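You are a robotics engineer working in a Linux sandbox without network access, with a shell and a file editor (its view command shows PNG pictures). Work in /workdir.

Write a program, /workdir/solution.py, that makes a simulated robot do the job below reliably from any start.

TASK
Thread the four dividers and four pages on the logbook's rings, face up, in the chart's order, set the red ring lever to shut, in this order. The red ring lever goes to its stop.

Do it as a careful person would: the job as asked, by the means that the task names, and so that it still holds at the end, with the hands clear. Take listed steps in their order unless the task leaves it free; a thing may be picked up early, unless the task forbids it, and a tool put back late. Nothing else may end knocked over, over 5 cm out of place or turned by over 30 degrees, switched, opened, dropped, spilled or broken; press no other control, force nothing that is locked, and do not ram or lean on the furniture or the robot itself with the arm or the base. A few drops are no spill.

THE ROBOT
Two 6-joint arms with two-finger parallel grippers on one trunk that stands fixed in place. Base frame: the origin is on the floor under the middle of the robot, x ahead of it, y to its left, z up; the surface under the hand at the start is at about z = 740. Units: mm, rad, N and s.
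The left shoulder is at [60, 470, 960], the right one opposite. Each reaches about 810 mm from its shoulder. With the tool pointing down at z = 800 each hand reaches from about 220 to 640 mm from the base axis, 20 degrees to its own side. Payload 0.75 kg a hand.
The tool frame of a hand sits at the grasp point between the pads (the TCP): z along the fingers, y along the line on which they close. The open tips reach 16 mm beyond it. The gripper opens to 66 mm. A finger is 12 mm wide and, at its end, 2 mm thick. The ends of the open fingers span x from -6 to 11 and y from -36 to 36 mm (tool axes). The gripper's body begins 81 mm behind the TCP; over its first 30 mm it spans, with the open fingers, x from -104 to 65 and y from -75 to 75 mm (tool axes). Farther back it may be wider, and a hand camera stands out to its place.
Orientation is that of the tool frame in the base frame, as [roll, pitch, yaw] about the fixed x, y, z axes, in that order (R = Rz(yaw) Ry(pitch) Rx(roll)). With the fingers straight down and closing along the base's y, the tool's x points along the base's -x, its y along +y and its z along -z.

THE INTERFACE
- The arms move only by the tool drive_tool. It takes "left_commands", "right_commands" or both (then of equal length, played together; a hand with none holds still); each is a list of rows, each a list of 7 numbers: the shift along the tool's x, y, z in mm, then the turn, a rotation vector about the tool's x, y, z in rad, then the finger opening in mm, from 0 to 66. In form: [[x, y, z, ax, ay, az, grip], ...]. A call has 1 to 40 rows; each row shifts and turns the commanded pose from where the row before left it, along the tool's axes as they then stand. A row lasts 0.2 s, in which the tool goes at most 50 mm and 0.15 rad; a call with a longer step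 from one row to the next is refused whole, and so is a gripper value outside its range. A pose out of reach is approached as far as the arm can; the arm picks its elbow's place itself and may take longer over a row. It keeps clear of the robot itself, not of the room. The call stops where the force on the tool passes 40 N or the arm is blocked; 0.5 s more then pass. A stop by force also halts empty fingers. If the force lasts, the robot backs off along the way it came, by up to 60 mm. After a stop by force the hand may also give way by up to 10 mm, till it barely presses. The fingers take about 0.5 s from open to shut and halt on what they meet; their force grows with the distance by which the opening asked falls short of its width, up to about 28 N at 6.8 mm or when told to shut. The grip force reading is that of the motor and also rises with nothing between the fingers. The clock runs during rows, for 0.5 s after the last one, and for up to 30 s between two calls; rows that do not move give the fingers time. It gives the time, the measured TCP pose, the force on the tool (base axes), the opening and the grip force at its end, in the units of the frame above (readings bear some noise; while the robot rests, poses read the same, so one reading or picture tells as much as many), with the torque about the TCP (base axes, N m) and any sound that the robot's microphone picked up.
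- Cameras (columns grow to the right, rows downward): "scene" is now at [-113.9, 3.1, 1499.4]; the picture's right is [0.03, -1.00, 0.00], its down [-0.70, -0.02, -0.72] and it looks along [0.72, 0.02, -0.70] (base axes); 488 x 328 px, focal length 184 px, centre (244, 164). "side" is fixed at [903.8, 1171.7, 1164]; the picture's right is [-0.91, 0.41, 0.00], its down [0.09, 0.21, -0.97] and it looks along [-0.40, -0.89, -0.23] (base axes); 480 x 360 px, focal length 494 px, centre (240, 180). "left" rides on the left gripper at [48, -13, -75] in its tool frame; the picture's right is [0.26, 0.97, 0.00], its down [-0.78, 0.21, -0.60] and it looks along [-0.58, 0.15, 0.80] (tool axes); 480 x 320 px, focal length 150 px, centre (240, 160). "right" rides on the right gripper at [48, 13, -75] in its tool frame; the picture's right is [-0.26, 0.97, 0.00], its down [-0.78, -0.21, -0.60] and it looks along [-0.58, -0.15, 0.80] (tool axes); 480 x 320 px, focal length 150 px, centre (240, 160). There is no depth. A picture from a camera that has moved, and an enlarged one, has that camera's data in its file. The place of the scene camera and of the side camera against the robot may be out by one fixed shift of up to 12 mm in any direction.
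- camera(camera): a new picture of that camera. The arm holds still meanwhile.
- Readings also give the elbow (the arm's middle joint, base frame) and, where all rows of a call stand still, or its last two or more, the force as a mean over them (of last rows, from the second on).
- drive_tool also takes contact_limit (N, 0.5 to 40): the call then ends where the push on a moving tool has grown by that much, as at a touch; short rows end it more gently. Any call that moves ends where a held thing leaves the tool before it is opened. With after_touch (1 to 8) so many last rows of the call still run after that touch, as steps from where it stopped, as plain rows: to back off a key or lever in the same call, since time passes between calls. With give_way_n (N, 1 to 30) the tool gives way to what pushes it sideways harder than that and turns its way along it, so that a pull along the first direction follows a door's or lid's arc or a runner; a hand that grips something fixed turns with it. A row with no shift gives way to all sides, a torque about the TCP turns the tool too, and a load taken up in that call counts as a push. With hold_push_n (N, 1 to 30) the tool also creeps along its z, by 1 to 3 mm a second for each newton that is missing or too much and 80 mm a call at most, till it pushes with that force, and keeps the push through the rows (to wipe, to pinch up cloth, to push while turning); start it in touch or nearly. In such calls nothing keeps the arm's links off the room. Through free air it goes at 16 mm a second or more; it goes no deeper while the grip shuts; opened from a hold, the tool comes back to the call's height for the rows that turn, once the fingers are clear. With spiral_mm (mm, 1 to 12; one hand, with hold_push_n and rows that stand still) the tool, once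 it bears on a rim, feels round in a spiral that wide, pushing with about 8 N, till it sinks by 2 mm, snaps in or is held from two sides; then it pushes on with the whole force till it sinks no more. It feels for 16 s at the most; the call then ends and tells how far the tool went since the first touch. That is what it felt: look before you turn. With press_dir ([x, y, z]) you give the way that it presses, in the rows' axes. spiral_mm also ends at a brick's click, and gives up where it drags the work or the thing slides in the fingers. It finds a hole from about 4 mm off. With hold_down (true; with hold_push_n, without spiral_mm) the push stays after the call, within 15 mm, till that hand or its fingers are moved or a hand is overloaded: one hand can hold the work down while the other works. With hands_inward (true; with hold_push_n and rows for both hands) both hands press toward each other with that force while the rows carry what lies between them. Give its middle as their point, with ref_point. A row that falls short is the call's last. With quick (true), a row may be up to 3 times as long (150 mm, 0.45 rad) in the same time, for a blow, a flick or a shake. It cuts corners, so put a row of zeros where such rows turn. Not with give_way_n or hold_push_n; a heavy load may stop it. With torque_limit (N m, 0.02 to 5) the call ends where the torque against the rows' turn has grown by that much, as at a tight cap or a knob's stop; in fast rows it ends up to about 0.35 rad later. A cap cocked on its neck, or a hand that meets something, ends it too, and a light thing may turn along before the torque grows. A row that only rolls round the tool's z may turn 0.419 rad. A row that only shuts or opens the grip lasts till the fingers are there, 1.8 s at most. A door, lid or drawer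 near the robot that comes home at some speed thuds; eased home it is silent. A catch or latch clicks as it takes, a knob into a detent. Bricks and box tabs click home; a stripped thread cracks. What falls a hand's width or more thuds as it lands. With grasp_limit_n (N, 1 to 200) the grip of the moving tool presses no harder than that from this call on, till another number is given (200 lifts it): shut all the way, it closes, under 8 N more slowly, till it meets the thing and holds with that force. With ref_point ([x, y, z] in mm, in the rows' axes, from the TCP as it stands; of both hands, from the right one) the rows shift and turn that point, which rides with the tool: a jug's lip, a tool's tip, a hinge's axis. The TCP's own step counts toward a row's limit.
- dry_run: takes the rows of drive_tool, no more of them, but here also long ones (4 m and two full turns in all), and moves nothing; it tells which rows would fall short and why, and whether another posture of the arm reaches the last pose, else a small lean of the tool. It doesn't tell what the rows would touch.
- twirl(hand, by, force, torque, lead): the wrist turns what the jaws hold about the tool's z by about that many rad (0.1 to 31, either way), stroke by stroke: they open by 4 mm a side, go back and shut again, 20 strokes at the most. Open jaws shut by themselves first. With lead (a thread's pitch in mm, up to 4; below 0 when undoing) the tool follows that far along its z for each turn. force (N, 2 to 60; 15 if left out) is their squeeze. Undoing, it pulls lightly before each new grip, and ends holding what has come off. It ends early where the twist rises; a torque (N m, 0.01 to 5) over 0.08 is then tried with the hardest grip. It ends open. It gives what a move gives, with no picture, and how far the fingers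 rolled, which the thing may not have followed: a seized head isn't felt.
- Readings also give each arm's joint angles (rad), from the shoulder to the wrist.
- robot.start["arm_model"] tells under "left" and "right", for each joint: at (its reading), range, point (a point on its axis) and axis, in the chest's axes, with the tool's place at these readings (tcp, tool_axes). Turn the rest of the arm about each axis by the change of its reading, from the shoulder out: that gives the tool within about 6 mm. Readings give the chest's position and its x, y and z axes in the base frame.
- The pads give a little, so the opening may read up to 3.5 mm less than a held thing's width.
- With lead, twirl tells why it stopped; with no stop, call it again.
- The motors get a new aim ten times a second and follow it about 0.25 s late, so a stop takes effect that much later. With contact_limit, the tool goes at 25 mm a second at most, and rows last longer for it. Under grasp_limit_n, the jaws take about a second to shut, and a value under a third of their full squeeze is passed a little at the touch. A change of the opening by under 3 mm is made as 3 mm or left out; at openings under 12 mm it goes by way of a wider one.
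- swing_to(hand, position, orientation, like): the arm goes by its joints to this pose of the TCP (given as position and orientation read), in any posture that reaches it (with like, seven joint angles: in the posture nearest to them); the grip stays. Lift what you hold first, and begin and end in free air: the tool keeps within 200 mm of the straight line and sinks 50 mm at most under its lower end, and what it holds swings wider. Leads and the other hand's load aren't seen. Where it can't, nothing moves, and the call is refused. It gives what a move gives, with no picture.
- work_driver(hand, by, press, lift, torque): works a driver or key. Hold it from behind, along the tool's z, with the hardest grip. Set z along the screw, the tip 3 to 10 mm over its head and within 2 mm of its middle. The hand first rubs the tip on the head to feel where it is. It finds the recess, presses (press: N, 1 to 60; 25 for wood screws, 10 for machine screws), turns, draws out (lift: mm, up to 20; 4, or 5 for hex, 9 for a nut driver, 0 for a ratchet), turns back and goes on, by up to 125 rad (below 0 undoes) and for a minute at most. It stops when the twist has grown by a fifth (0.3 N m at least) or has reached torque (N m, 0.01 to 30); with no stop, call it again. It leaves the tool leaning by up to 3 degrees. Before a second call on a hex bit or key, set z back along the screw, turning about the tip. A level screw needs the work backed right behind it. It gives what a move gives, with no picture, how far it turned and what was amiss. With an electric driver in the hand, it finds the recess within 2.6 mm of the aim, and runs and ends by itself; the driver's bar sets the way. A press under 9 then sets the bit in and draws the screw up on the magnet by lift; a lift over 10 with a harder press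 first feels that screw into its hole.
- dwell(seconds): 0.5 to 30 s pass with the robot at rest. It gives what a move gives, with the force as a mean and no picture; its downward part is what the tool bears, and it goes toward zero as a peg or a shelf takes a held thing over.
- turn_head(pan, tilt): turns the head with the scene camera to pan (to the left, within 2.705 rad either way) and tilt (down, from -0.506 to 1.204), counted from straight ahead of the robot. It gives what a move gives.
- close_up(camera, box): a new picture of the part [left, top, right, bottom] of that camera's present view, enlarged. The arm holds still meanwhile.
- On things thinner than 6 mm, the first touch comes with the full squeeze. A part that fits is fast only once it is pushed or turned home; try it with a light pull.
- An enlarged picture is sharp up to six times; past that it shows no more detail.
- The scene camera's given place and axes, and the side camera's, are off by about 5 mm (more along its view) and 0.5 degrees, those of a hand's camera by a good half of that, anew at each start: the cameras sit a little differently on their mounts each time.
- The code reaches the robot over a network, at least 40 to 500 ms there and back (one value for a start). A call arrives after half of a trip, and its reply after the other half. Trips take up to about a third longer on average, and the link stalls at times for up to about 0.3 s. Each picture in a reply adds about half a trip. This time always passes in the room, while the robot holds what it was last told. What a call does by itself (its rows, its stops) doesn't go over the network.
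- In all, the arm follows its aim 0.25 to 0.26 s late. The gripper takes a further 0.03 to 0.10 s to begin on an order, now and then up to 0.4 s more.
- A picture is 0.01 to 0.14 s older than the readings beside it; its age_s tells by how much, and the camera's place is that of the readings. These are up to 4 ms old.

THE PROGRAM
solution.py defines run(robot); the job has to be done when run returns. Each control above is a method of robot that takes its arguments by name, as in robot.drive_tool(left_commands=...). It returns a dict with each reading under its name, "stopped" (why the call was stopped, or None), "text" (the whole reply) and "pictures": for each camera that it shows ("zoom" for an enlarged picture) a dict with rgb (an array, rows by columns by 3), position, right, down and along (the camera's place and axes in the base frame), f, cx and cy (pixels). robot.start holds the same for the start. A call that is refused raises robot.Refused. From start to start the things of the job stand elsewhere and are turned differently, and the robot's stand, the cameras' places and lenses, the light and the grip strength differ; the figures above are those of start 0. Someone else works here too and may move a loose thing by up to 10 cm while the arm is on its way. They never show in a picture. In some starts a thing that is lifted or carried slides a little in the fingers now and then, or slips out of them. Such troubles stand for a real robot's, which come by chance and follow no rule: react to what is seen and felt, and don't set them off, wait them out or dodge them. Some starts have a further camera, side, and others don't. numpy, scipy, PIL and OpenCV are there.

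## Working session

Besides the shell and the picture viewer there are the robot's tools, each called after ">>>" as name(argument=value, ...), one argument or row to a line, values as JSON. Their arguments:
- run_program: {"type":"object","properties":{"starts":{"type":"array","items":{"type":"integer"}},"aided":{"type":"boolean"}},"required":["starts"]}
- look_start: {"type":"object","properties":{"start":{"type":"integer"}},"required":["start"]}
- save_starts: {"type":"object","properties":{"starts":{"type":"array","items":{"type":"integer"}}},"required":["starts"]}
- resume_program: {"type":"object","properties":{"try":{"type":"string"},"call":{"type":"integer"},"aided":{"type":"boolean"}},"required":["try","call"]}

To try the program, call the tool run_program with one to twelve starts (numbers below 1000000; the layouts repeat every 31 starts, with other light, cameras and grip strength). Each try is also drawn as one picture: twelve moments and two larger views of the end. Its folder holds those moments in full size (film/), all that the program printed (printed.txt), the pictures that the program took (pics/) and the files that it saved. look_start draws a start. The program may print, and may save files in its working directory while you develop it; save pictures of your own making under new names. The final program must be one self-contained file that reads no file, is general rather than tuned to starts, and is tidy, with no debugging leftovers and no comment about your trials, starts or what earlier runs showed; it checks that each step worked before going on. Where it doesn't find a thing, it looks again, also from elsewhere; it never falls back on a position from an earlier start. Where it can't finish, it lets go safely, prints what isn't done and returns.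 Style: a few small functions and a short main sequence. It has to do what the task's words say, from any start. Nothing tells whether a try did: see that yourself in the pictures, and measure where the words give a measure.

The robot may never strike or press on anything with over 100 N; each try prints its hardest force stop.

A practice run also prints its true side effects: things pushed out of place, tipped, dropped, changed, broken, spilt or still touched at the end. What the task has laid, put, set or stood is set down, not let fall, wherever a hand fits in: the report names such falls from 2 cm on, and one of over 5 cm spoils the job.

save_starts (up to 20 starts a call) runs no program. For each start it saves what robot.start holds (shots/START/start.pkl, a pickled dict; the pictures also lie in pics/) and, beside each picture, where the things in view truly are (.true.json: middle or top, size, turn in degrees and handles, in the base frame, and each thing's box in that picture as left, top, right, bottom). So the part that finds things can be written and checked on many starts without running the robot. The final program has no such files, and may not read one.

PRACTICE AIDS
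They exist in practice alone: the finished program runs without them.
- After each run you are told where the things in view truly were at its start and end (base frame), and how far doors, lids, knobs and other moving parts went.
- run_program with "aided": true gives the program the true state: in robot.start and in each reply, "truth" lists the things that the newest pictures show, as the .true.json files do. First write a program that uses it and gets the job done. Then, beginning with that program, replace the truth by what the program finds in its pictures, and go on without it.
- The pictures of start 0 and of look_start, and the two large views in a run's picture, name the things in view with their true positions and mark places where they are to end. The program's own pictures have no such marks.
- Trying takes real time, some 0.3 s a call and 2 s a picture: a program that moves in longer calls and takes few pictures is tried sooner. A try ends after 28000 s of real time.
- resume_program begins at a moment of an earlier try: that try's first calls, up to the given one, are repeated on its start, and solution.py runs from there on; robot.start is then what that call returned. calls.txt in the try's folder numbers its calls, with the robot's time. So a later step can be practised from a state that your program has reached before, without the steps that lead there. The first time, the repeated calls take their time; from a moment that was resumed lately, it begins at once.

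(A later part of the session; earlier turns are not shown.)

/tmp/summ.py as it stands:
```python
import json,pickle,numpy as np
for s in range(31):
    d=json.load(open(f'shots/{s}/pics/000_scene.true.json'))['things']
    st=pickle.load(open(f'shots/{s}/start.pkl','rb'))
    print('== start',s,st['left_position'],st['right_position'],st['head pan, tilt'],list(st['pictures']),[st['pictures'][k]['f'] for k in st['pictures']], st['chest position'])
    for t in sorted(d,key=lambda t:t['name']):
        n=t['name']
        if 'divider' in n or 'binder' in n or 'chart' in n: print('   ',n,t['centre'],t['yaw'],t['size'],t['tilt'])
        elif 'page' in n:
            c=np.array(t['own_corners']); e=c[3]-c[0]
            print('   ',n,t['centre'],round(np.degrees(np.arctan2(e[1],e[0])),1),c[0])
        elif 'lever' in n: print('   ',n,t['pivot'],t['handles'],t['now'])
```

View /tmp/a.png

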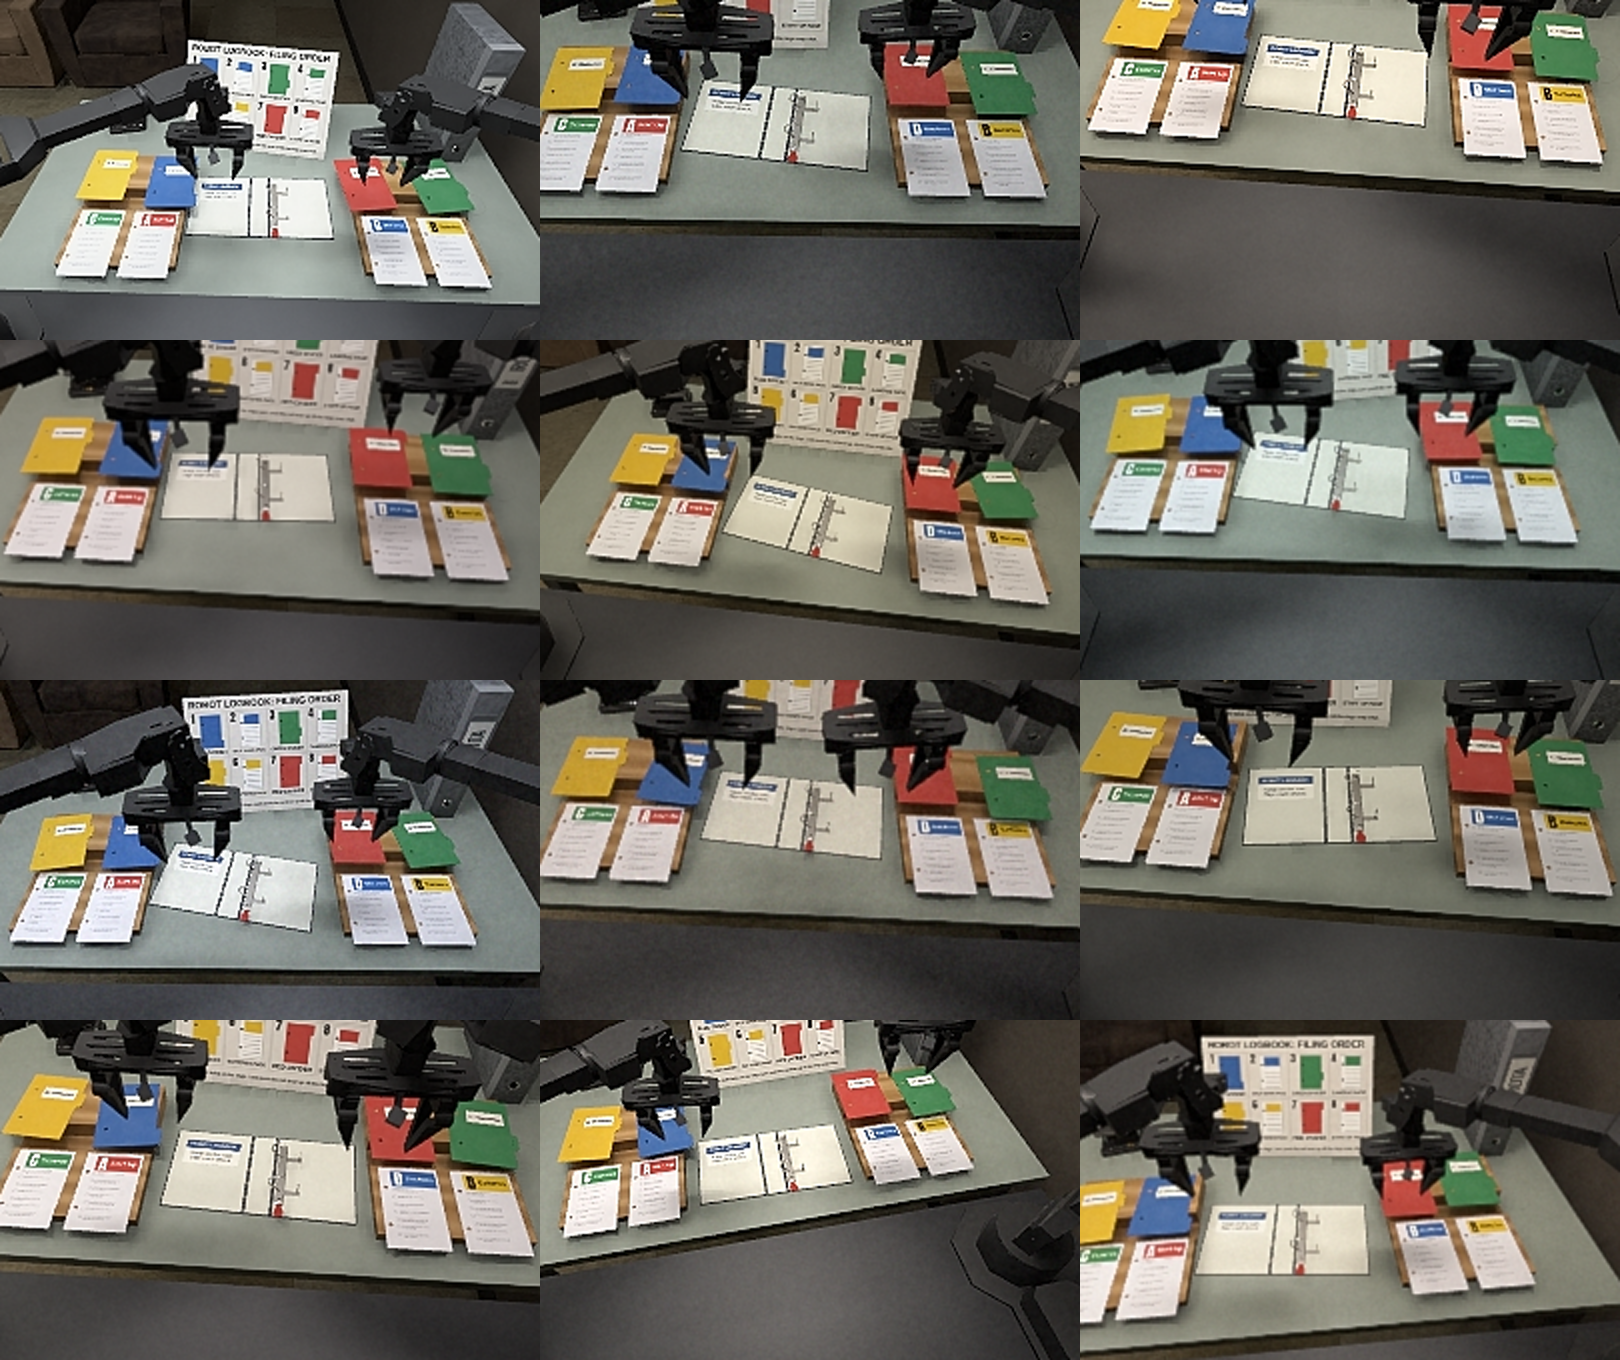

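```bash
cd /workdir; python3 /tmp/summ.py | grep -E "==|binder|lever|shut down|chart" | sed -n 75,200p; cat > solution.py <<'E'
import pickle
def run(robot):
    out=[]
    def z(cam,box):
        r=robot.close_up(camera=cam,box=box); out.append(r); print(r['text'][:200], {k:(v.shape if k=='rgb' else v) for k,v in r['pictures']['zoom'].items()})
    z('scene',[210,108,292,172])
    z('scene',[225,170,295,217])
    z('scene',[280,160,372,238])
    z('scene',[140,160,225,235])
    z('side',[150,190,270,280])
    z('side',[190,220,400,330])
    z('side',[110,155,270,225])
    z('side',[170,205,250,265])
    z('right',[320,35,400,135])
    z('left',[140,70,220,170])
    print(robot.start.get('truth'))
    pickle.dump(out,open('out.pkl','wb'))
E
```

```text
    logbook binder [503.0, -70.0, 756.0] -79.0 [156.0, 190.0, 32.0] 0
    red ring lever [421.0, -20.0, 746.0] [[396.0, -25.0, 754.0]] 45.0
    shut down page [380.0, -254.0, 762.0] 0.0 [ 294. -204.  761.]
== start 19 [309.9, 172.3, 1066.1] [333.5, -119.9, 1041.5] [0.066, 0.929] ['scene', 'right', 'left', 'side'] [219.0, 149.6, 149.6, 463.2] [-0.0, 0.1, 959.8]
    logbook binder [492.0, -67.0, 756.0] -99.0 [156.0, 190.0, 32.0] 0
    red ring lever [432.0, 7.0, 746.0] [[407.0, 10.0, 754.0]] 45.0
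    shut down page [380.0, -254.0, 762.0] 0.0 [ 295. -204.  761.]
== start 20 [346.9, 70.3, 982.1] [395.3, -284.3, 1047.9] [-0.072, 1.035] ['scene', 'right', 'left', 'side'] [189.4, 149.6, 149.6, 466.2] [0.0, 0.0, 960.1]
    logbook binder [439.0, -184.0, 756.0] -94.0 [156.0, 190.0, 32.0] 0
    red ring lever [373.0, -115.0, 746.0] [[348.0, -113.0, 754.0]] 45.0
    shut down page [380.0, -354.0, 762.0] 0.0 [ 294. -304.  761.]
== start 21 [343.7, 85.4, 1033.6] [371.1, -192.1, 993.1] [0.042, 0.883] ['scene', 'right', 'left', 'side'] [203.8, 149.6, 149.6, 494.5] [-0.1, -0.0, 960.0]
    logbook binder [426.0, -118.0, 756.0] -81.0 [156.0, 190.0, 32.0] 0
    red ring lever [345.0, -66.0, 746.0] [[320.0, -70.0, 754.0]] 45.0
    shut down page [380.0, -304.0, 762.0] 0.0 [ 294. -254.  761.]
== start 22 [374.3, 185.9, 970.1] [327.3, -135.7, 1022.9] [0.01, 1.072] ['scene', 'right', 'left', 'side'] [216.2, 149.6, 149.6, 494.5] [0.1, -0.2, 960.1]
    filing chart [787.0, 84.0, 873.0] -84.0 [420.0, 193.0, 265.0] 0
    logbook binder [509.0, -63.0, 756.0] -85.0 [156.0, 190.0, 32.0] 0
    red ring lever [433.0, -5.0, 746.0] [[408.0, -7.0, 754.0]] 45.0
    shut down page [380.0, -254.0, 762.0] 0.0 [ 295. -204.  761.]
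== start 23 [389.4, 153.1, 977.4] [392.4, -216.9, 1009.5] [0.122, 0.787] ['scene', 'right', 'left', 'side'] [218.6, 149.6, 149.6, 448.0] [0.1, 0.1, 960.2]
    filing chart [800.0, 85.0, 873.0] -88.0 [420.0, 193.0, 265.0] 0
    logbook binder [489.0, -88.0, 756.0] -92.0 [156.0, 190.0, 32.0] 0
    red ring lever [421.0, -22.0, 746.0] [[396.0, -21.0, 754.0]] 45.0
    shut down page [380.0, -254.0, 762.0] 0.0 [ 294. -204.  761.]
== start 24 [274.0, 96.1, 1064.7] [372.5, -189.9, 1003.3] [-0.061, 0.808] ['scene', 'right', 'left', 'side'] [249.5, 149.6, 149.6, 402.4] [-0.1, -0.1, 960.0]
    logbook binder [450.0, -68.0, 756.0] -75.0 [156.0, 190.0, 32.0] 0
    red ring lever [365.0, -24.0, 746.0] [[340.0, -30.0, 754.0]] 45.0
    shut down page [380.0, -254.0, 762.0] 0.0 [ 294. -204.  761.]
== start 25 [269.5, 107.3, 1060.5] [327.3, -135.4, 1009.4] [-0.059, 0.833] ['scene', 'right', 'left', 'side'] [219.1, 149.6, 149.6, 494.5] [0.2, 0.1, 959.9]
    logbook binder [451.0, -72.0, 756.0] -85.0 [156.0, 190.0, 32.0] 0
    red ring lever [375.0, -15.0, 746.0] [[349.0, -17.0, 754.0]] 45.0
    shut down page [380.0, -254.0, 762.0] 0.0 [ 294. -204.  761.]
== start 26 [336.4, 111.9, 1030.4] [323.1, -145.0, 1017.9] [0.119, 0.88] ['scene', 'right', 'left', 'side'] [252.7, 149.6, 149.6, 494.5] [0.1, -0.1, 960.0]
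    logbook binder [510.0, -69.0, 756.0] -107.0 [156.0, 190.0, 32.0] 0
    red ring lever [461.0, 13.0, 746.0] [[436.0, 21.0, 754.0]] 45.0
    shut down page [380.0, -254.0, 762.0] 0.0 [ 295. -204.  761.]
== start 27 [341.3, 93.5, 993.0] [354.3, -222.2, 1063.1] [-0.115, 0.855] ['scene', 'right', 'left', 'side'] [225.0, 149.6, 149.6, 494.0] [-0.0, 0.0, 959.9]
    logbook binder [436.0, -127.0, 756.0] -95.0 [156.0, 190.0, 32.0] 0
    red ring lever [372.0, -57.0, 746.0] [[346.0, -54.0, 754.0]] 45.0
    shut down page [330.0, -304.0, 762.0] 0.0 [ 244. -254.  761.]
== start 28 [382.7, 167.9, 973.5] [336.5, -111.2, 1039.9] [-0.07, 0.817] ['scene', 'right', 'left', 'side'] [240.1, 149.6, 149.6, 494.5] [0.1, -0.1, 960.2]
    filing chart [791.0, 46.0, 873.0] -90.0 [420.0, 193.0, 265.0] 0
    logbook binder [452.0, -61.0, 756.0] -85.0 [156.0, 190.0, 32.0] 0
    red ring lever [376.0, -3.0, 746.0] [[350.0, -5.0, 754.0]] 45.0
    shut down page [380.0, -254.0, 762.0] 0.0 [ 294. -204.  761.]
== start 29 [287.3, 42.5, 1050.5] [419.1, -327.9, 1071.2] [-0.059, 1.007] ['scene', 'right', 'left', 'side'] [249.4, 149.6, 149.6, 448.0] [0.0, -0.0, 959.8]
    logbook binder [426.0, -180.0, 756.0] -93.0 [156.0, 190.0, 32.0] 0
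    red ring lever [358.0, -112.0, 746.0] [[333.0, -111.0, 754.0]] 45.0
    shut down page [380.0, -354.0, 762.0] 0.0 [ 295. -304.  761.]
== start 30 [273.9, 95.5, 1067.2] [334.9, -114.6, 1030.6] [-0.094, 1.007] ['scene', 'right', 'left', 'side'] [219.0, 149.6, 149.6, 494.5] [0.1, -0.0, 959.9]
    logbook binder [441.0, -75.0, 756.0] -93.0 [156.0, 190.0, 32.0] 0
    red ring lever [373.0, -8.0, 746.0] [[348.0, -7.0, 754.0]] 45.0
    shut down page [380.0, -254.0, 762.0] 0.0 [ 295. -204.  761.]
```

>>> run_program(
  starts=[0],
  aided=true,
)

```text
start 0: the program ran to its end; ended at 4 s after 10 calls; force stops 0; side effects: none; picture: runs/003_start0/film.png
truly, at the start (base frame, mm): blue divider middle [500.0, 218.0, 786.0], turned -88.0 degrees; shut down page middle [330.0, -304.0, 762.0], its own corners [[244.0, -254.0, 761.0], [244.0, -362.0, 762.0], [415.0, -362.0, 762.0], [415.0, -254.0, 762.0]], 100% lying open; green divider middle [505.0, -462.0, 786.0], turned -82.0 degrees; cameras page middle [330.0, 386.0, 762.0], its own corners [[245.0, 436.0, 761.0], [245.0, 328.0, 761.0], [416.0, 328.0, 762.0], [416.0, 436.0, 762.0]], 100% lying open; yellow divider middle [518.0, 390.0, 786.0], turned -90.0 degrees; batteries page middle [330.0, -438.0, 762.0], its own corners [[244.0, -388.0, 761.0], [244.0, -496.0, 761.0], [415.0, -496.0, 762.0], [415.0, -388.0, 762.0]], 100% lying open; red divider middle [506.0, -278.0, 786.0], turned -83.0 degrees; start up page middle [330.0, 252.0, 762.0], its own corners [[245.0, 302.0, 761.0], [245.0, 194.0, 761.0], [416.0, 194.0, 762.0], [416.0, 302.0, 762.0]], 100% lying open; logbook binder middle [457.0, -108.0, 756.0], turned -90.0 degrees; red ring lever middle [371.0, -43.0, 751.0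], turned to 45.0 degrees (shut 0.0, open 45.0); logbook ring bow middle [457.0, -31.0, 774.0], turned to 45.0 degrees (shut 0.0, open 45.0); logbook front cover middle [458.0, 98.0, 741.0], turned to -0.0 degrees (shut 90.0, open 0.0); logbook spine middle [458.0, -5.0, 741.0], turned to -0.0 degrees (shut 90.0, open 0.0); filing chart middle [750.0, 4.0, 873.0], turned -98.0 degrees
truly, at the end (base frame, mm): blue divider middle [500.0, 218.0, 786.0], turned -88.0 degrees; shut down page middle [330.0, -304.0, 762.0], its own corners [[244.0, -254.0, 761.0], [244.0, -362.0, 762.0], [415.0, -362.0, 762.0], [415.0, -254.0, 762.0]], 100% lying open; green divider middle [505.0, -462.0, 786.0], turned -82.0 degrees; cameras page middle [330.0, 386.0, 762.0], its own corners [[245.0, 436.0, 761.0], [245.0, 328.0, 761.0], [416.0, 328.0, 762.0], [416.0, 436.0, 762.0]], 100% lying open; yellow divider middle [518.0, 390.0, 786.0], turned -90.0 degrees; batteries page middle [330.0, -438.0, 762.0], its own corners [[244.0, -388.0, 761.0], [244.0, -496.0, 761.0], [415.0, -496.0, 762.0], [415.0, -388.0, 762.0]], 100% lying open; red divider middle [506.0, -278.0, 786.0], turned -83.0 degrees; start up page middle [330.0, 252.0, 762.0], its own corners [[245.0, 302.0, 761.0], [245.0, 194.0, 761.0], [416.0, 194.0, 762.0], [416.0, 302.0, 762.0]], 100% lying open; logbook binder middle [457.0, -108.0, 756.0], turned -90.0 degrees; red ring lever middle [371.0, -43.0, 751.0], turned to 45.0 degrees (shut 0.0, open 45.0); logbook ring bow middle [457.0, -31.0, 774.0], turned to 45.0 degrees (shut 0.0, open 45.0); logbook front cover middle [458.0, 98.0, 741.0], turned to -0.0 degrees (shut 90.0, open 0.0); logbook spine middle [458.0, -5.0, 741.0], turned to -0.0 degrees (shut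 90.0, open 0.0); filing chart middle [750.0, 4.0, 873.0], turned -98.0 degrees
truly, parts that move: red ring lever turns from 0 (shut) to 45 (open) degrees: 45 at the start, 45 to 45 on the way, 45 at the end; logbook ring bow turns from 0 (shut) to 45 (open) degrees: 45 at the start, 45 to 45 on the way, 45 at the end; logbook front cover turns from 90 (shut) to 0 (open) degrees: -0 at the start, -0 to -0 on the way, -0 at the end; logbook spine turns from 90 (shut) to 0 (open) degrees: -0 at the start, -0 to -0 on the way, -0 at the end
, 761.0], [244.0, -362.0, 762.0], [415.0, -362.0, 762.0], [415.0, -254.0, 762.0]], 'lies_open': 1.0}, {'name': 'green divider', 'centre': [505.0, -462.0, 786.0], 'size': [128.0, 171.0, 2.0], 'yaw': -82.0, 'tilt': 0, 'foot_top_z': [785.0, 787.0]}, {'name': 'cameras page', 'centre': [330.0, 386.0, 762.0], 'corners': [[416.0, 328.0, 762.0], [416.0, 436.0, 762.0], [245.0, 436.0, 761.0], [245.0, 328.0, 761.0]], 'top_z': 763.0, 'own_corners': [[245.0, 436.0, 761.0], [245.0, 328.0, 761.0], [416.0, 328.0, 762.0], [416.0, 436.0, 762.0]], 'lies_open': 1.0}, {'name': 'yellow divider', 'centre': [518.0, 390.0, 786.0], 'size': [128.0, 171.0, 2.0], 'yaw': -90.0, 'tilt': 0, 'foot_top_z': [785.0, 787.0]}, {'name': 'batteries page', 'centre': [330.0, -438.0, 762.0], 'corners': [[415.0, -496.0, 762.0], [415.0, -388.0, 762.0], [244.0, -388.0, 761.0], [244.0, -496.0, 761.0]], 'top_z': 763.0, 'own_corners': [[244.0, -388.0, 761.0], [244.0, -496.0, 761.0], [415.0, -496.0, 762.0], [415.0, -388.0, 762.0]], 'lies_open': 1.0}, {'name': 'red divider', 'centre': [506.0, -278.0, 786.0], 'size': [128.0, 171.0, 2.0], 'yaw': -83.0, 'tilt': 0, 'foot_top_z': [785.0, 787.0]}, {'name': 'start up page', 'centre': [330.0, 252.0, 762.0], 'corners': [[416.0, 194.0, 762.0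], [416.0, 302.0, 762.0], [245.0, 302.0, 761.0], [245.0, 194.0, 761.0]], 'top_z': 763.0, 'own_corners': [[245.0, 302.0, 761.0], [245.0, 194.0, 761.0], [416.0, 194.0, 762.0], [416.0, 302.0, 762.0]], 'lies_open': 1.0}, {'name': 'logbook binder', 'centre': [457.0, -108.0, 756.0], 'size': [156.0, 190.0, 32.0], 'yaw': -90.0, 'tilt': 0, 'foot_top_z': [740.0, 772.0]}, {'name': 'red ring lever', 'centre': [371.0, -43.0, 751.0], 'handles': [[361.0, -43.0, 754.0]], 'moves': 'turns', 'axis': [0.0, -1.0, 0.0], 'pivot': [386.0, -43.0, 746.0], 'now': 45.0, 'shut_open': [0.0, 45.0]}, {'name': 'logbook ring bow', 'centre': [457.0, -31.0, 774.0], 'moves': 'turns', 'axis': [-1.0, 0.0, 0.0], 'pivot': [457.0, -44.0, 746.0], 'now': 45.0, 'shut_open': [0.0, 45.0]}, {'name': 'logbook front cover', 'centre': [458.0, 98.0, 741.0], 'moves': 'turns', 'axis': [1.0, 0.0, 0.0], 'pivot': [458.0, 20.0, 743.0], 'now': -0.0, 'shut_open': [90.0, 0.0]}, {'name': 'logbook spine', 'centre': [458.0, -5.0, 741.0], 'moves': 'turns', 'axis': [1.0, 0.0, 0.0], 'pivot': [457.0, -30.0, 743.0], 'now': -0.0, 'shut_open': [90.0, 0.0]}, {'name': 'filing chart', 'centre': [750.0, 4.0, 873.0], 'size': [420.0, 193.0, 265.0], 'yaw': -98.0, 'tilt': 0, 'foot_top_z': [740.0, 1005.0]}]
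```

```bash
cd /workdir; ls -R runs/003_start0; cat runs/003_start0/calls.txt; head -c 3000 runs/003_start0/printed.txt
```

```text
runs/003_start0:
calls.txt
film
film.png
out.pkl
pics
printed.txt
solution.py

runs/003_start0/film:
00_0s.png
01_0s.png
02_0s.png
03_0s.png
04_0s.png
05_0s.png
06_4s.png
07_4s.png
08_4s.png
09_4s.png
10_4s.png
11_4s.png

runs/003_start0/pics:
000_left.json
000_left.png
000_right.json
000_right.png
000_scene.json
000_scene.png
000_side.json
000_side.png
001_zoom.json
001_zoom.png
002_zoom.json
002_zoom.png
003_zoom.json
003_zoom.png
004_zoom.json
004_zoom.png
005_zoom.json
005_zoom.png
006_zoom.json
006_zoom.png
007_zoom.json
007_zoom.png
008_zoom.json
008_zoom.png
009_zoom.json
009_zoom.png
010_zoom.json
010_zoom.png
1 0.2 s close_up
2 0.6 s close_up
3 1.0 s close_up
4 1.4 s close_up
5 1.8 s close_up
6 2.3 s close_up
7 2.7 s close_up
8 3.1 s close_up
9 3.5 s close_up
10 3.9 s close_up
5.13 times; it has an f, cx and cy of its own {'position': array([-113.9,    3.1, 1499.4]), 'right': array([ 0.0337, -0.9994,  0.    ]), 'down': array([-0.6966, -0.0235, -0.7171]), 'along': array([ 0.7167,  0.0242, -0.697 ]), 'f': 942.5, 'cx': 208.1, 'cy': 287.0, 'age_s': 0.032, 'rgb': (328, 488, 3)}
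6.97 times; it has an f, cx and cy of its own {'position': array([-113.9,    3.1, 1499.4]), 'right': array([ 0.0337, -0.9994,  0.    ]), 'down': array([-0.6966, -0.0235, -0.7171]), 'along': array([ 0.7167,  0.0242, -0.697 ]), 'f': 1282.0, 'cx': 132.5, 'cy': -41.7, 'age_s': 0.053, 'rgb': (328, 488, 3)}
4.21 times; it has an f, cx and cy of its own {'position': array([-113.9,    3.1, 1499.4]), 'right': array([ 0.0337, -0.9994,  0.    ]), 'down': array([-0.6966, -0.0235, -0.7171]), 'along': array([ 0.7167,  0.0242, -0.697 ]), 'f': 773.3, 'cx': -100.8, 'cy': 16.8, 'age_s': 0.031, 'rgb': (328, 488, 3)}
4.37 times; it has an f, cx and cy of its own {'position': array([-113.9,    3.1, 1499.4]), 'right': array([ 0.0337, -0.9994,  0.    ]), 'down': array([-0.6966, -0.0235, -0.7171]), 'along': array([ 0.7167,  0.0242, -0.697 ]), 'f': 804.2, 'cx': 513.0, 'cy': 17.5, 'age_s': 0.032, 'rgb': (328, 488, 3)}
4.00 times; it has an f, cx and cy of its own {'position': array([ 903.8, 1171.7, 1164. ]), 'right': array([-0.9139,  0.406 ,  0.    ]), 'down': array([ 0.0936,  0.2108, -0.973 ]), 'along': array([-0.395 , -0.8892, -0.2307]), 'f': 1978.2, 'cx': 360.0, 'cy': -40.0, 'age_s': 0.099, 'rgb': (360, 480, 3)}
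2.29 times; it has an f, cx and cy of its own {'position': array([ 903.8, 1171.7, 1164. ]), 'right': array([-0.9139,  0.406 ,  0.    ]), 'down': array([ 0.0936,  0.2108, -0.973 ]), 'along': array([-0.395 , -0.8892, -0.2307]), 'f': 1130.4, 'cx': 114.3, 'cy': -37.1, 'age_s': 0.063, 'rgb': (360, 480, 3)}
3.00 times; it has an f, cx and cy of its own {'position': array([ 903.8, 1171.7, 1164. ]), 'right': array([-0.9139,  0.406 ,  0.    ]), 'down': array([ 0.0936,  0.2108, -0.973 ]), 'along': array([-0.395 , -0.8892, -0.2307]), 'f': 1483.6, 'cx': 390.0, 'cy': 150.0, 'age_s': 0.064, 'rgb': (360, 480, 3)}
6.00 times; it has an f, cx and cy of its own {'position': array([ 903.8, 1171.7, 1164. ]), 'right': array([-0.9139,  0.406 ,  0.    ]), 'down': array([ 0.0936,  0.2108, -0.973 ]), 'along': array([-0.395 , -0.8892, -0.2307]), 'f': 2967.3, 'cx': 420.0, 'cy': -150.0, 'age_s': 0.065, 'rgb': (360, 480, 3)}
3.20 times; it has an f, cx and cy of its own {'position': array([ 296. , -223.5, 1059.9]), 'right': array([ 0.251 ,  0.968 , -0.0099]), 'down': array([ 0.7801, -0.1962,  0.5941]), 'along': array([ 0.573 , -0.1569, -0.8043]), 'f': 478.7, 'cx': -144.0, 'cy': 400.0, 'age_s': 0.024, 'rgb': (320, 480, 3)}
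3.20 times; it has an f, cx and cy of its own {'position': array([ 295.9,   68.2, 1069.4]), 'right': array([-0.2556,  0.9667,  0.0135]), 'down': array([0.7798, 0.1978, 0.594 ]), 'along': array([ 0.5715,  0.1624, -0.8044]), 'f': 478.7, 'cx': 432.0, 'cy': 288.0, 'age_s': 0.034,
```

View /workdir/runs/003_start0/film.png

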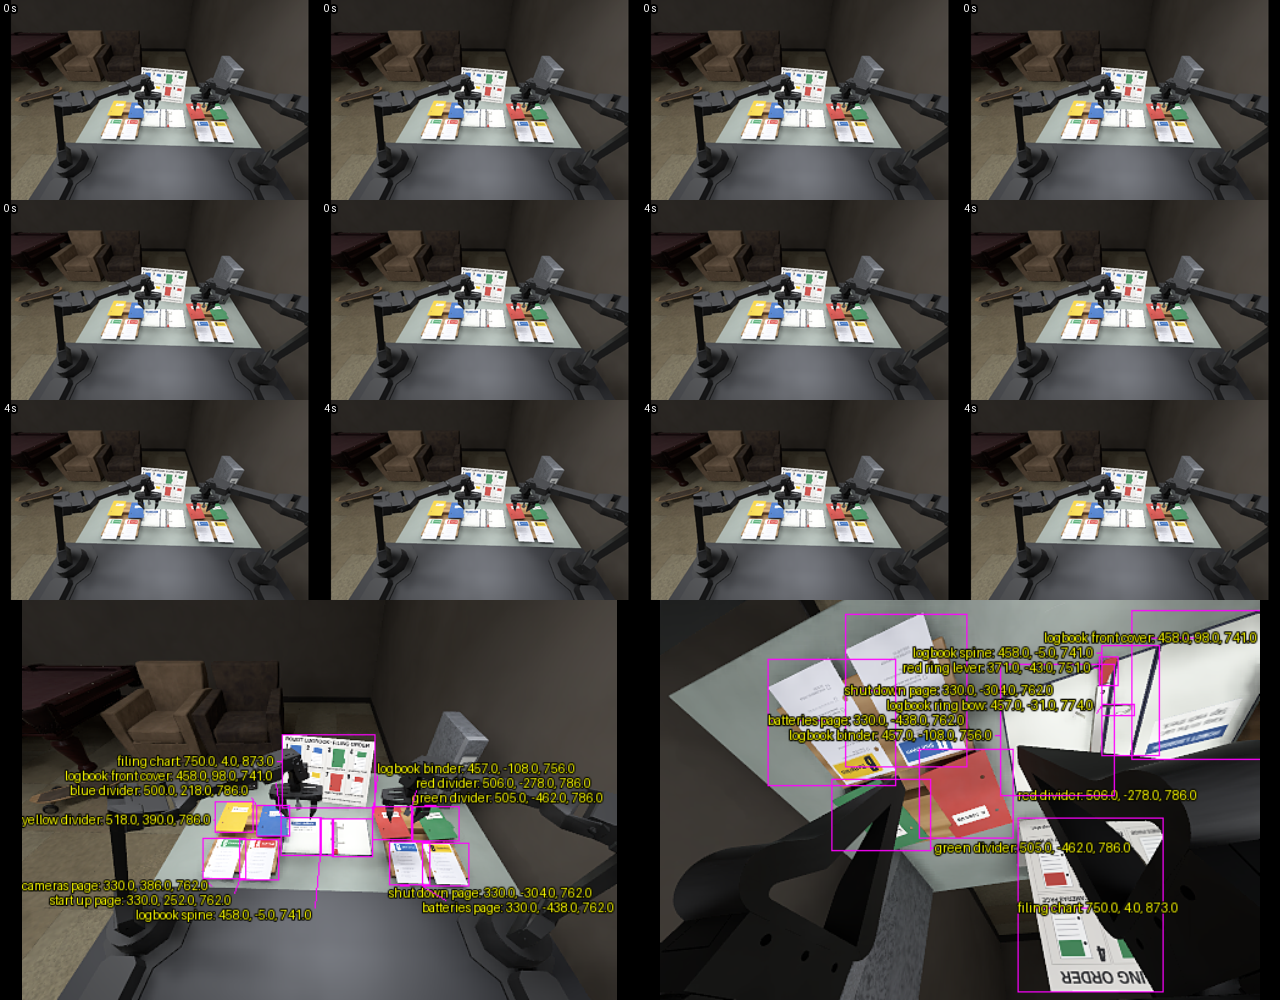

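```bash
cd /workdir; mkdir -p dev; cat > dev/mont.py <<'E'
import sys,cv2,numpy as np
def mont(ims,out,cols=3,scale=1.0,labels=None):
    h=max(i.shape[0] for i in ims); w=max(i.shape[1] for i in ims)
    ims=[np.pad(i,((0,h-i.shape[0]),(0,w-i.shape[1]),(0,0))) for i in ims]
    ims=[cv2.resize(i,None,fx=scale,fy=scale,interpolation=cv2.INTER_CUBIC if scale>1 else cv2.INTER_AREA) for i in ims]
    if labels:
        for i,l in zip(ims,labels): cv2.putText(i,l,(3,14),0,0.5,(255,0,255),1)
    while len(ims)%cols: ims.append(ims[0]*0)
    cv2.imwrite(out,np.vstack([np.hstack(ims[i:i+cols]) for i in range(0,len(ims),cols)]))
if __name__=='__main__':
    fs=sys.argv[4:]
    mont([cv2.imread(f) for f in fs],sys.argv[1],int(sys.argv[2]),float(sys.argv[3]),[f.split('/')[-1][:-4] for f in fs])
E
python3 dev/mont.py /tmp/a.png 2 1.7 runs/003_start0/pics/00[1-4]_zoom.png;python3 dev/mont.py /tmp/b.png 2 1.6 runs/003_start0/pics/00[5-9]_zoom.png runs/003_start0/pics/010_zoom.png
```

```text
(no output)
```

View /tmp/a.png

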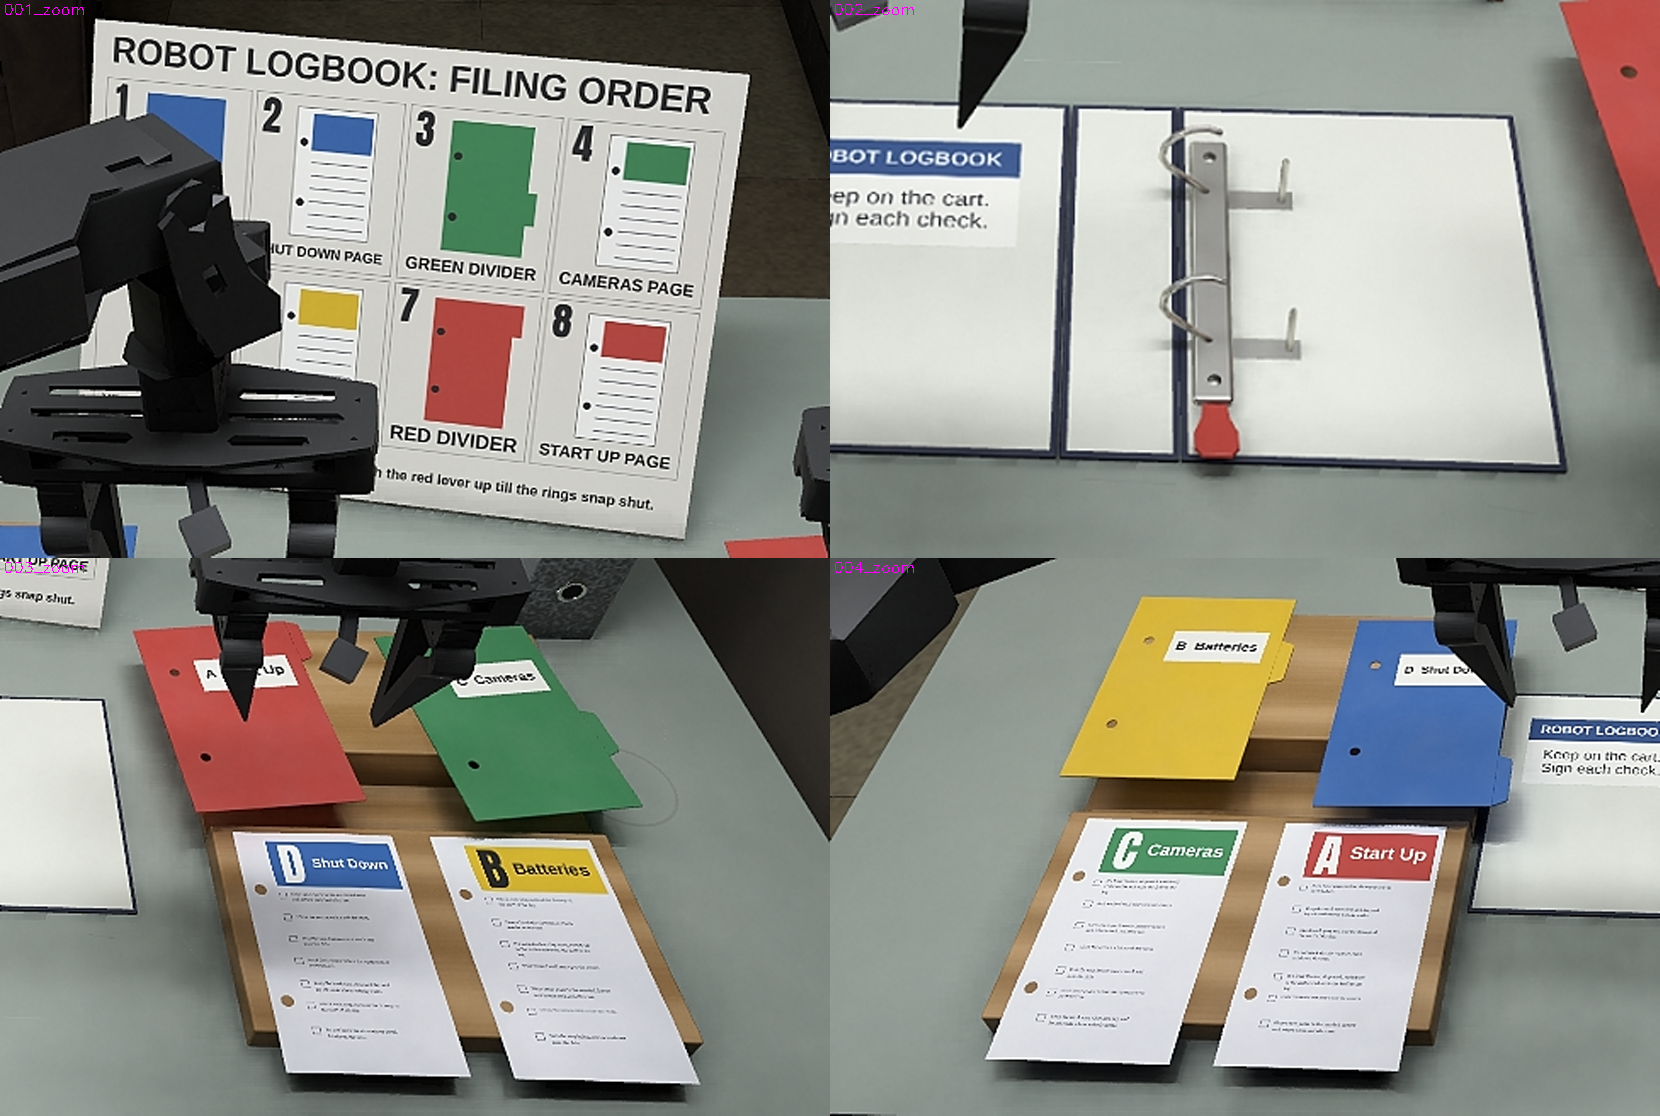

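View /tmp/b.png

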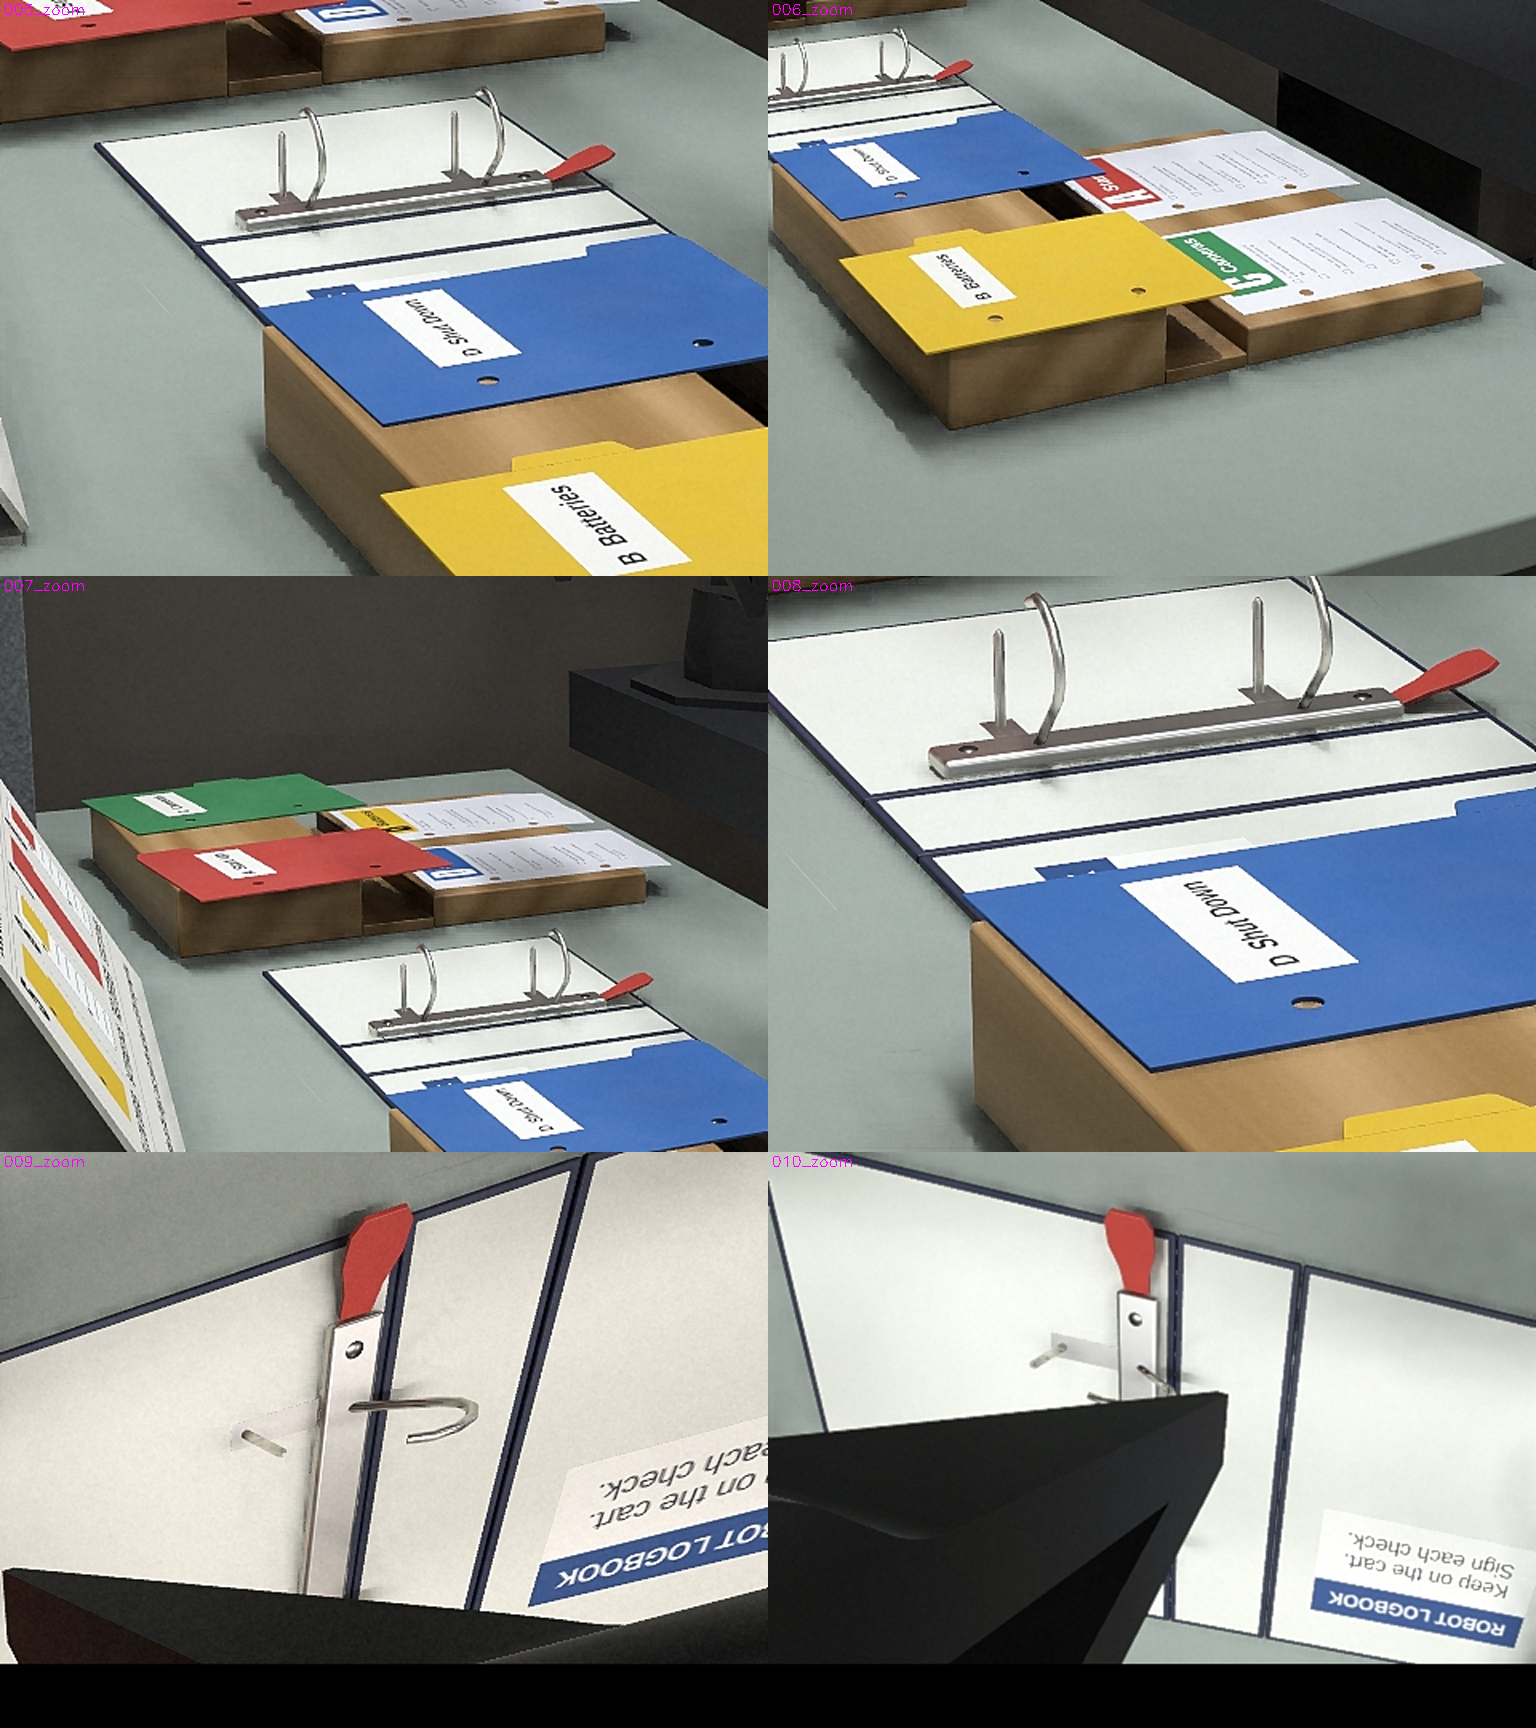

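```bash
cd /workdir; cat > dev/geo.py <<'E'
import numpy as np,json,cv2,pickle
def load(p):
    c=json.load(open(p+'.json')); c={k:(np.array(v) if isinstance(v,list) else v) for k,v in c.items()}
    c['rgb']=cv2.imread(p+'.png')[...,::-1].copy(); return c
def ray(c,u,v):
    d=c['along']+c['right']*(u-c['cx'])/c['f']+c['down']*(v-c['cy'])/c['f']; return d/np.linalg.norm(d)
def onz(c,u,v,z):
    d=ray(c,u,v); return c['position']+d*(z-c['position'][2])/d[2]
def proj(c,p):
    q=np.asarray(p,float)-c['position']; z=q@c['along']
    return np.stack([c['cx']+c['f']*(q@c['right'])/z,c['cy']+c['f']*(q@c['down'])/z],-1)
def tri(obs):
    A=np.zeros((3,3));b=np.zeros(3)
    for c,u,v in obs:
        d=ray(c,u,v);M=np.eye(3)-np.outer(d,d);A+=M;b+=M@c['position']
    return np.linalg.solve(A,b)
np.set_printoptions(precision=2,suppress=True,linewidth=160)
E
cat > /tmp/t.py <<'E'
import sys; sys.path.insert(0,'dev')
from geo import *
P='runs/003_start0/pics/'
sc=load(P+'000_scene'); z7=load(P+'007_zoom'); z2=load(P+'002_zoom'); z3=load(P+'003_zoom');z4=load(P+'004_zoom'); z6=load(P+'006_zoom')
for z in (780,800,820,840,860,880): print(z,onz(z7,355,60,z),onz(sc,244,238,z))
print('table far corner',onz(z7,508/1.6,(769-576)/1.6,740), onz(z7,480,(925-576)/1.6,740))
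for n,(u,v,z) in dict(rackfl=(252,1030,761),rackfr=(703,1045,761),rackbl=(212,827,761),rackbr=(604,838,761),upfront=(400,753,785),upback=(350,632,785),h1=(261,889,762),h2=(288,1001,762),pc1=(287,1072,762),pc2=(469,1077,762),pc3=(233,832,762),rh1=(175,672,787),rh2=(206,757,787),rc1=(196,812,787),rc2=(366,798,787),rc3=(134,631,787)).items():
    print(n,onz(z3,u/1.7,(v-558)/1.7,z))
for n,(u,v,z) in dict(p1=(1282,201,743),p2=(1290,348,743),t1=(1286,159,772),t2=(1294,309,772),c1=(1513,115,742),c2=(1567,471,742),c3=(1183,460,742),c4=(1180,108,742),r1=(1209,156,747),r2=(1214,379,747)).items():
    print(n,onz(z2,(u-830)/1.7,(v)/1.7,z))
E
python3 /tmp/t.py; python3 dev/mont.py /tmp/a.png 2 1.7 runs/003_start0/pics/000_s*.png shots/1/pics/000_s*.png
```

```text
780 [  55.79 -867.28  780.  ] [204.64  13.75 780.  ]
800 [  99.96 -761.08  800.  ] [195.79  13.45 800.  ]
820 [ 144.13 -654.89  820.  ] [186.93  13.15 820.  ]
840 [ 188.29 -548.69  840.  ] [178.08  12.86 840.  ]
860 [ 232.46 -442.49  860.  ] [169.22  12.56 860.  ]
880 [ 276.63 -336.3   880.  ] [160.36  12.27 880.  ]
table far corner [ 197.53 -659.61  740.  ] [ 216.88 -144.57  740.  ]
rackfl [ 273.49 -237.22  761.  ]
rackfr [ 272.96 -502.67  761.  ]
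rackbl [ 420.29 -239.01  761.  ]
rackbr [ 420.18 -501.24  761.  ]
upfront [ 469.34 -371.55  785.  ]
upback [ 584.86 -366.05  785.  ]
h1 [ 371.6  -262.01  762.  ]
h2 [ 292.61 -262.46  762.  ]
pc1 [ 247.38 -252.16  762.  ]
pc2 [ 247.9  -357.28  762.  ]
pc3 [ 415.94 -252.13  762.  ]
rh1 [ 537.86 -227.44  787.  ]
rh2 [ 459.7  -236.53  787.  ]
rc1 [ 413.17 -222.01  787.  ]
rc2 [ 428.45 -337.25  787.  ]
rc3 [ 578.49 -203.08  787.  ]
p1 [495.2  -76.45 743.  ]
p2 [417.45 -76.6  743.  ]
t1 [495.02 -76.07 772.  ]
t2 [416.14 -75.99 772.  ]
c1 [ 549.79 -184.42  742.  ]
c2 [ 363.24 -184.08  742.  ]
c3 [363.11 -31.75 742.  ]
c4 [548.9  -31.91 742.  ]
r1 [516.52 -44.43 747.  ]
r2 [398.39 -44.49 747.  ]
```

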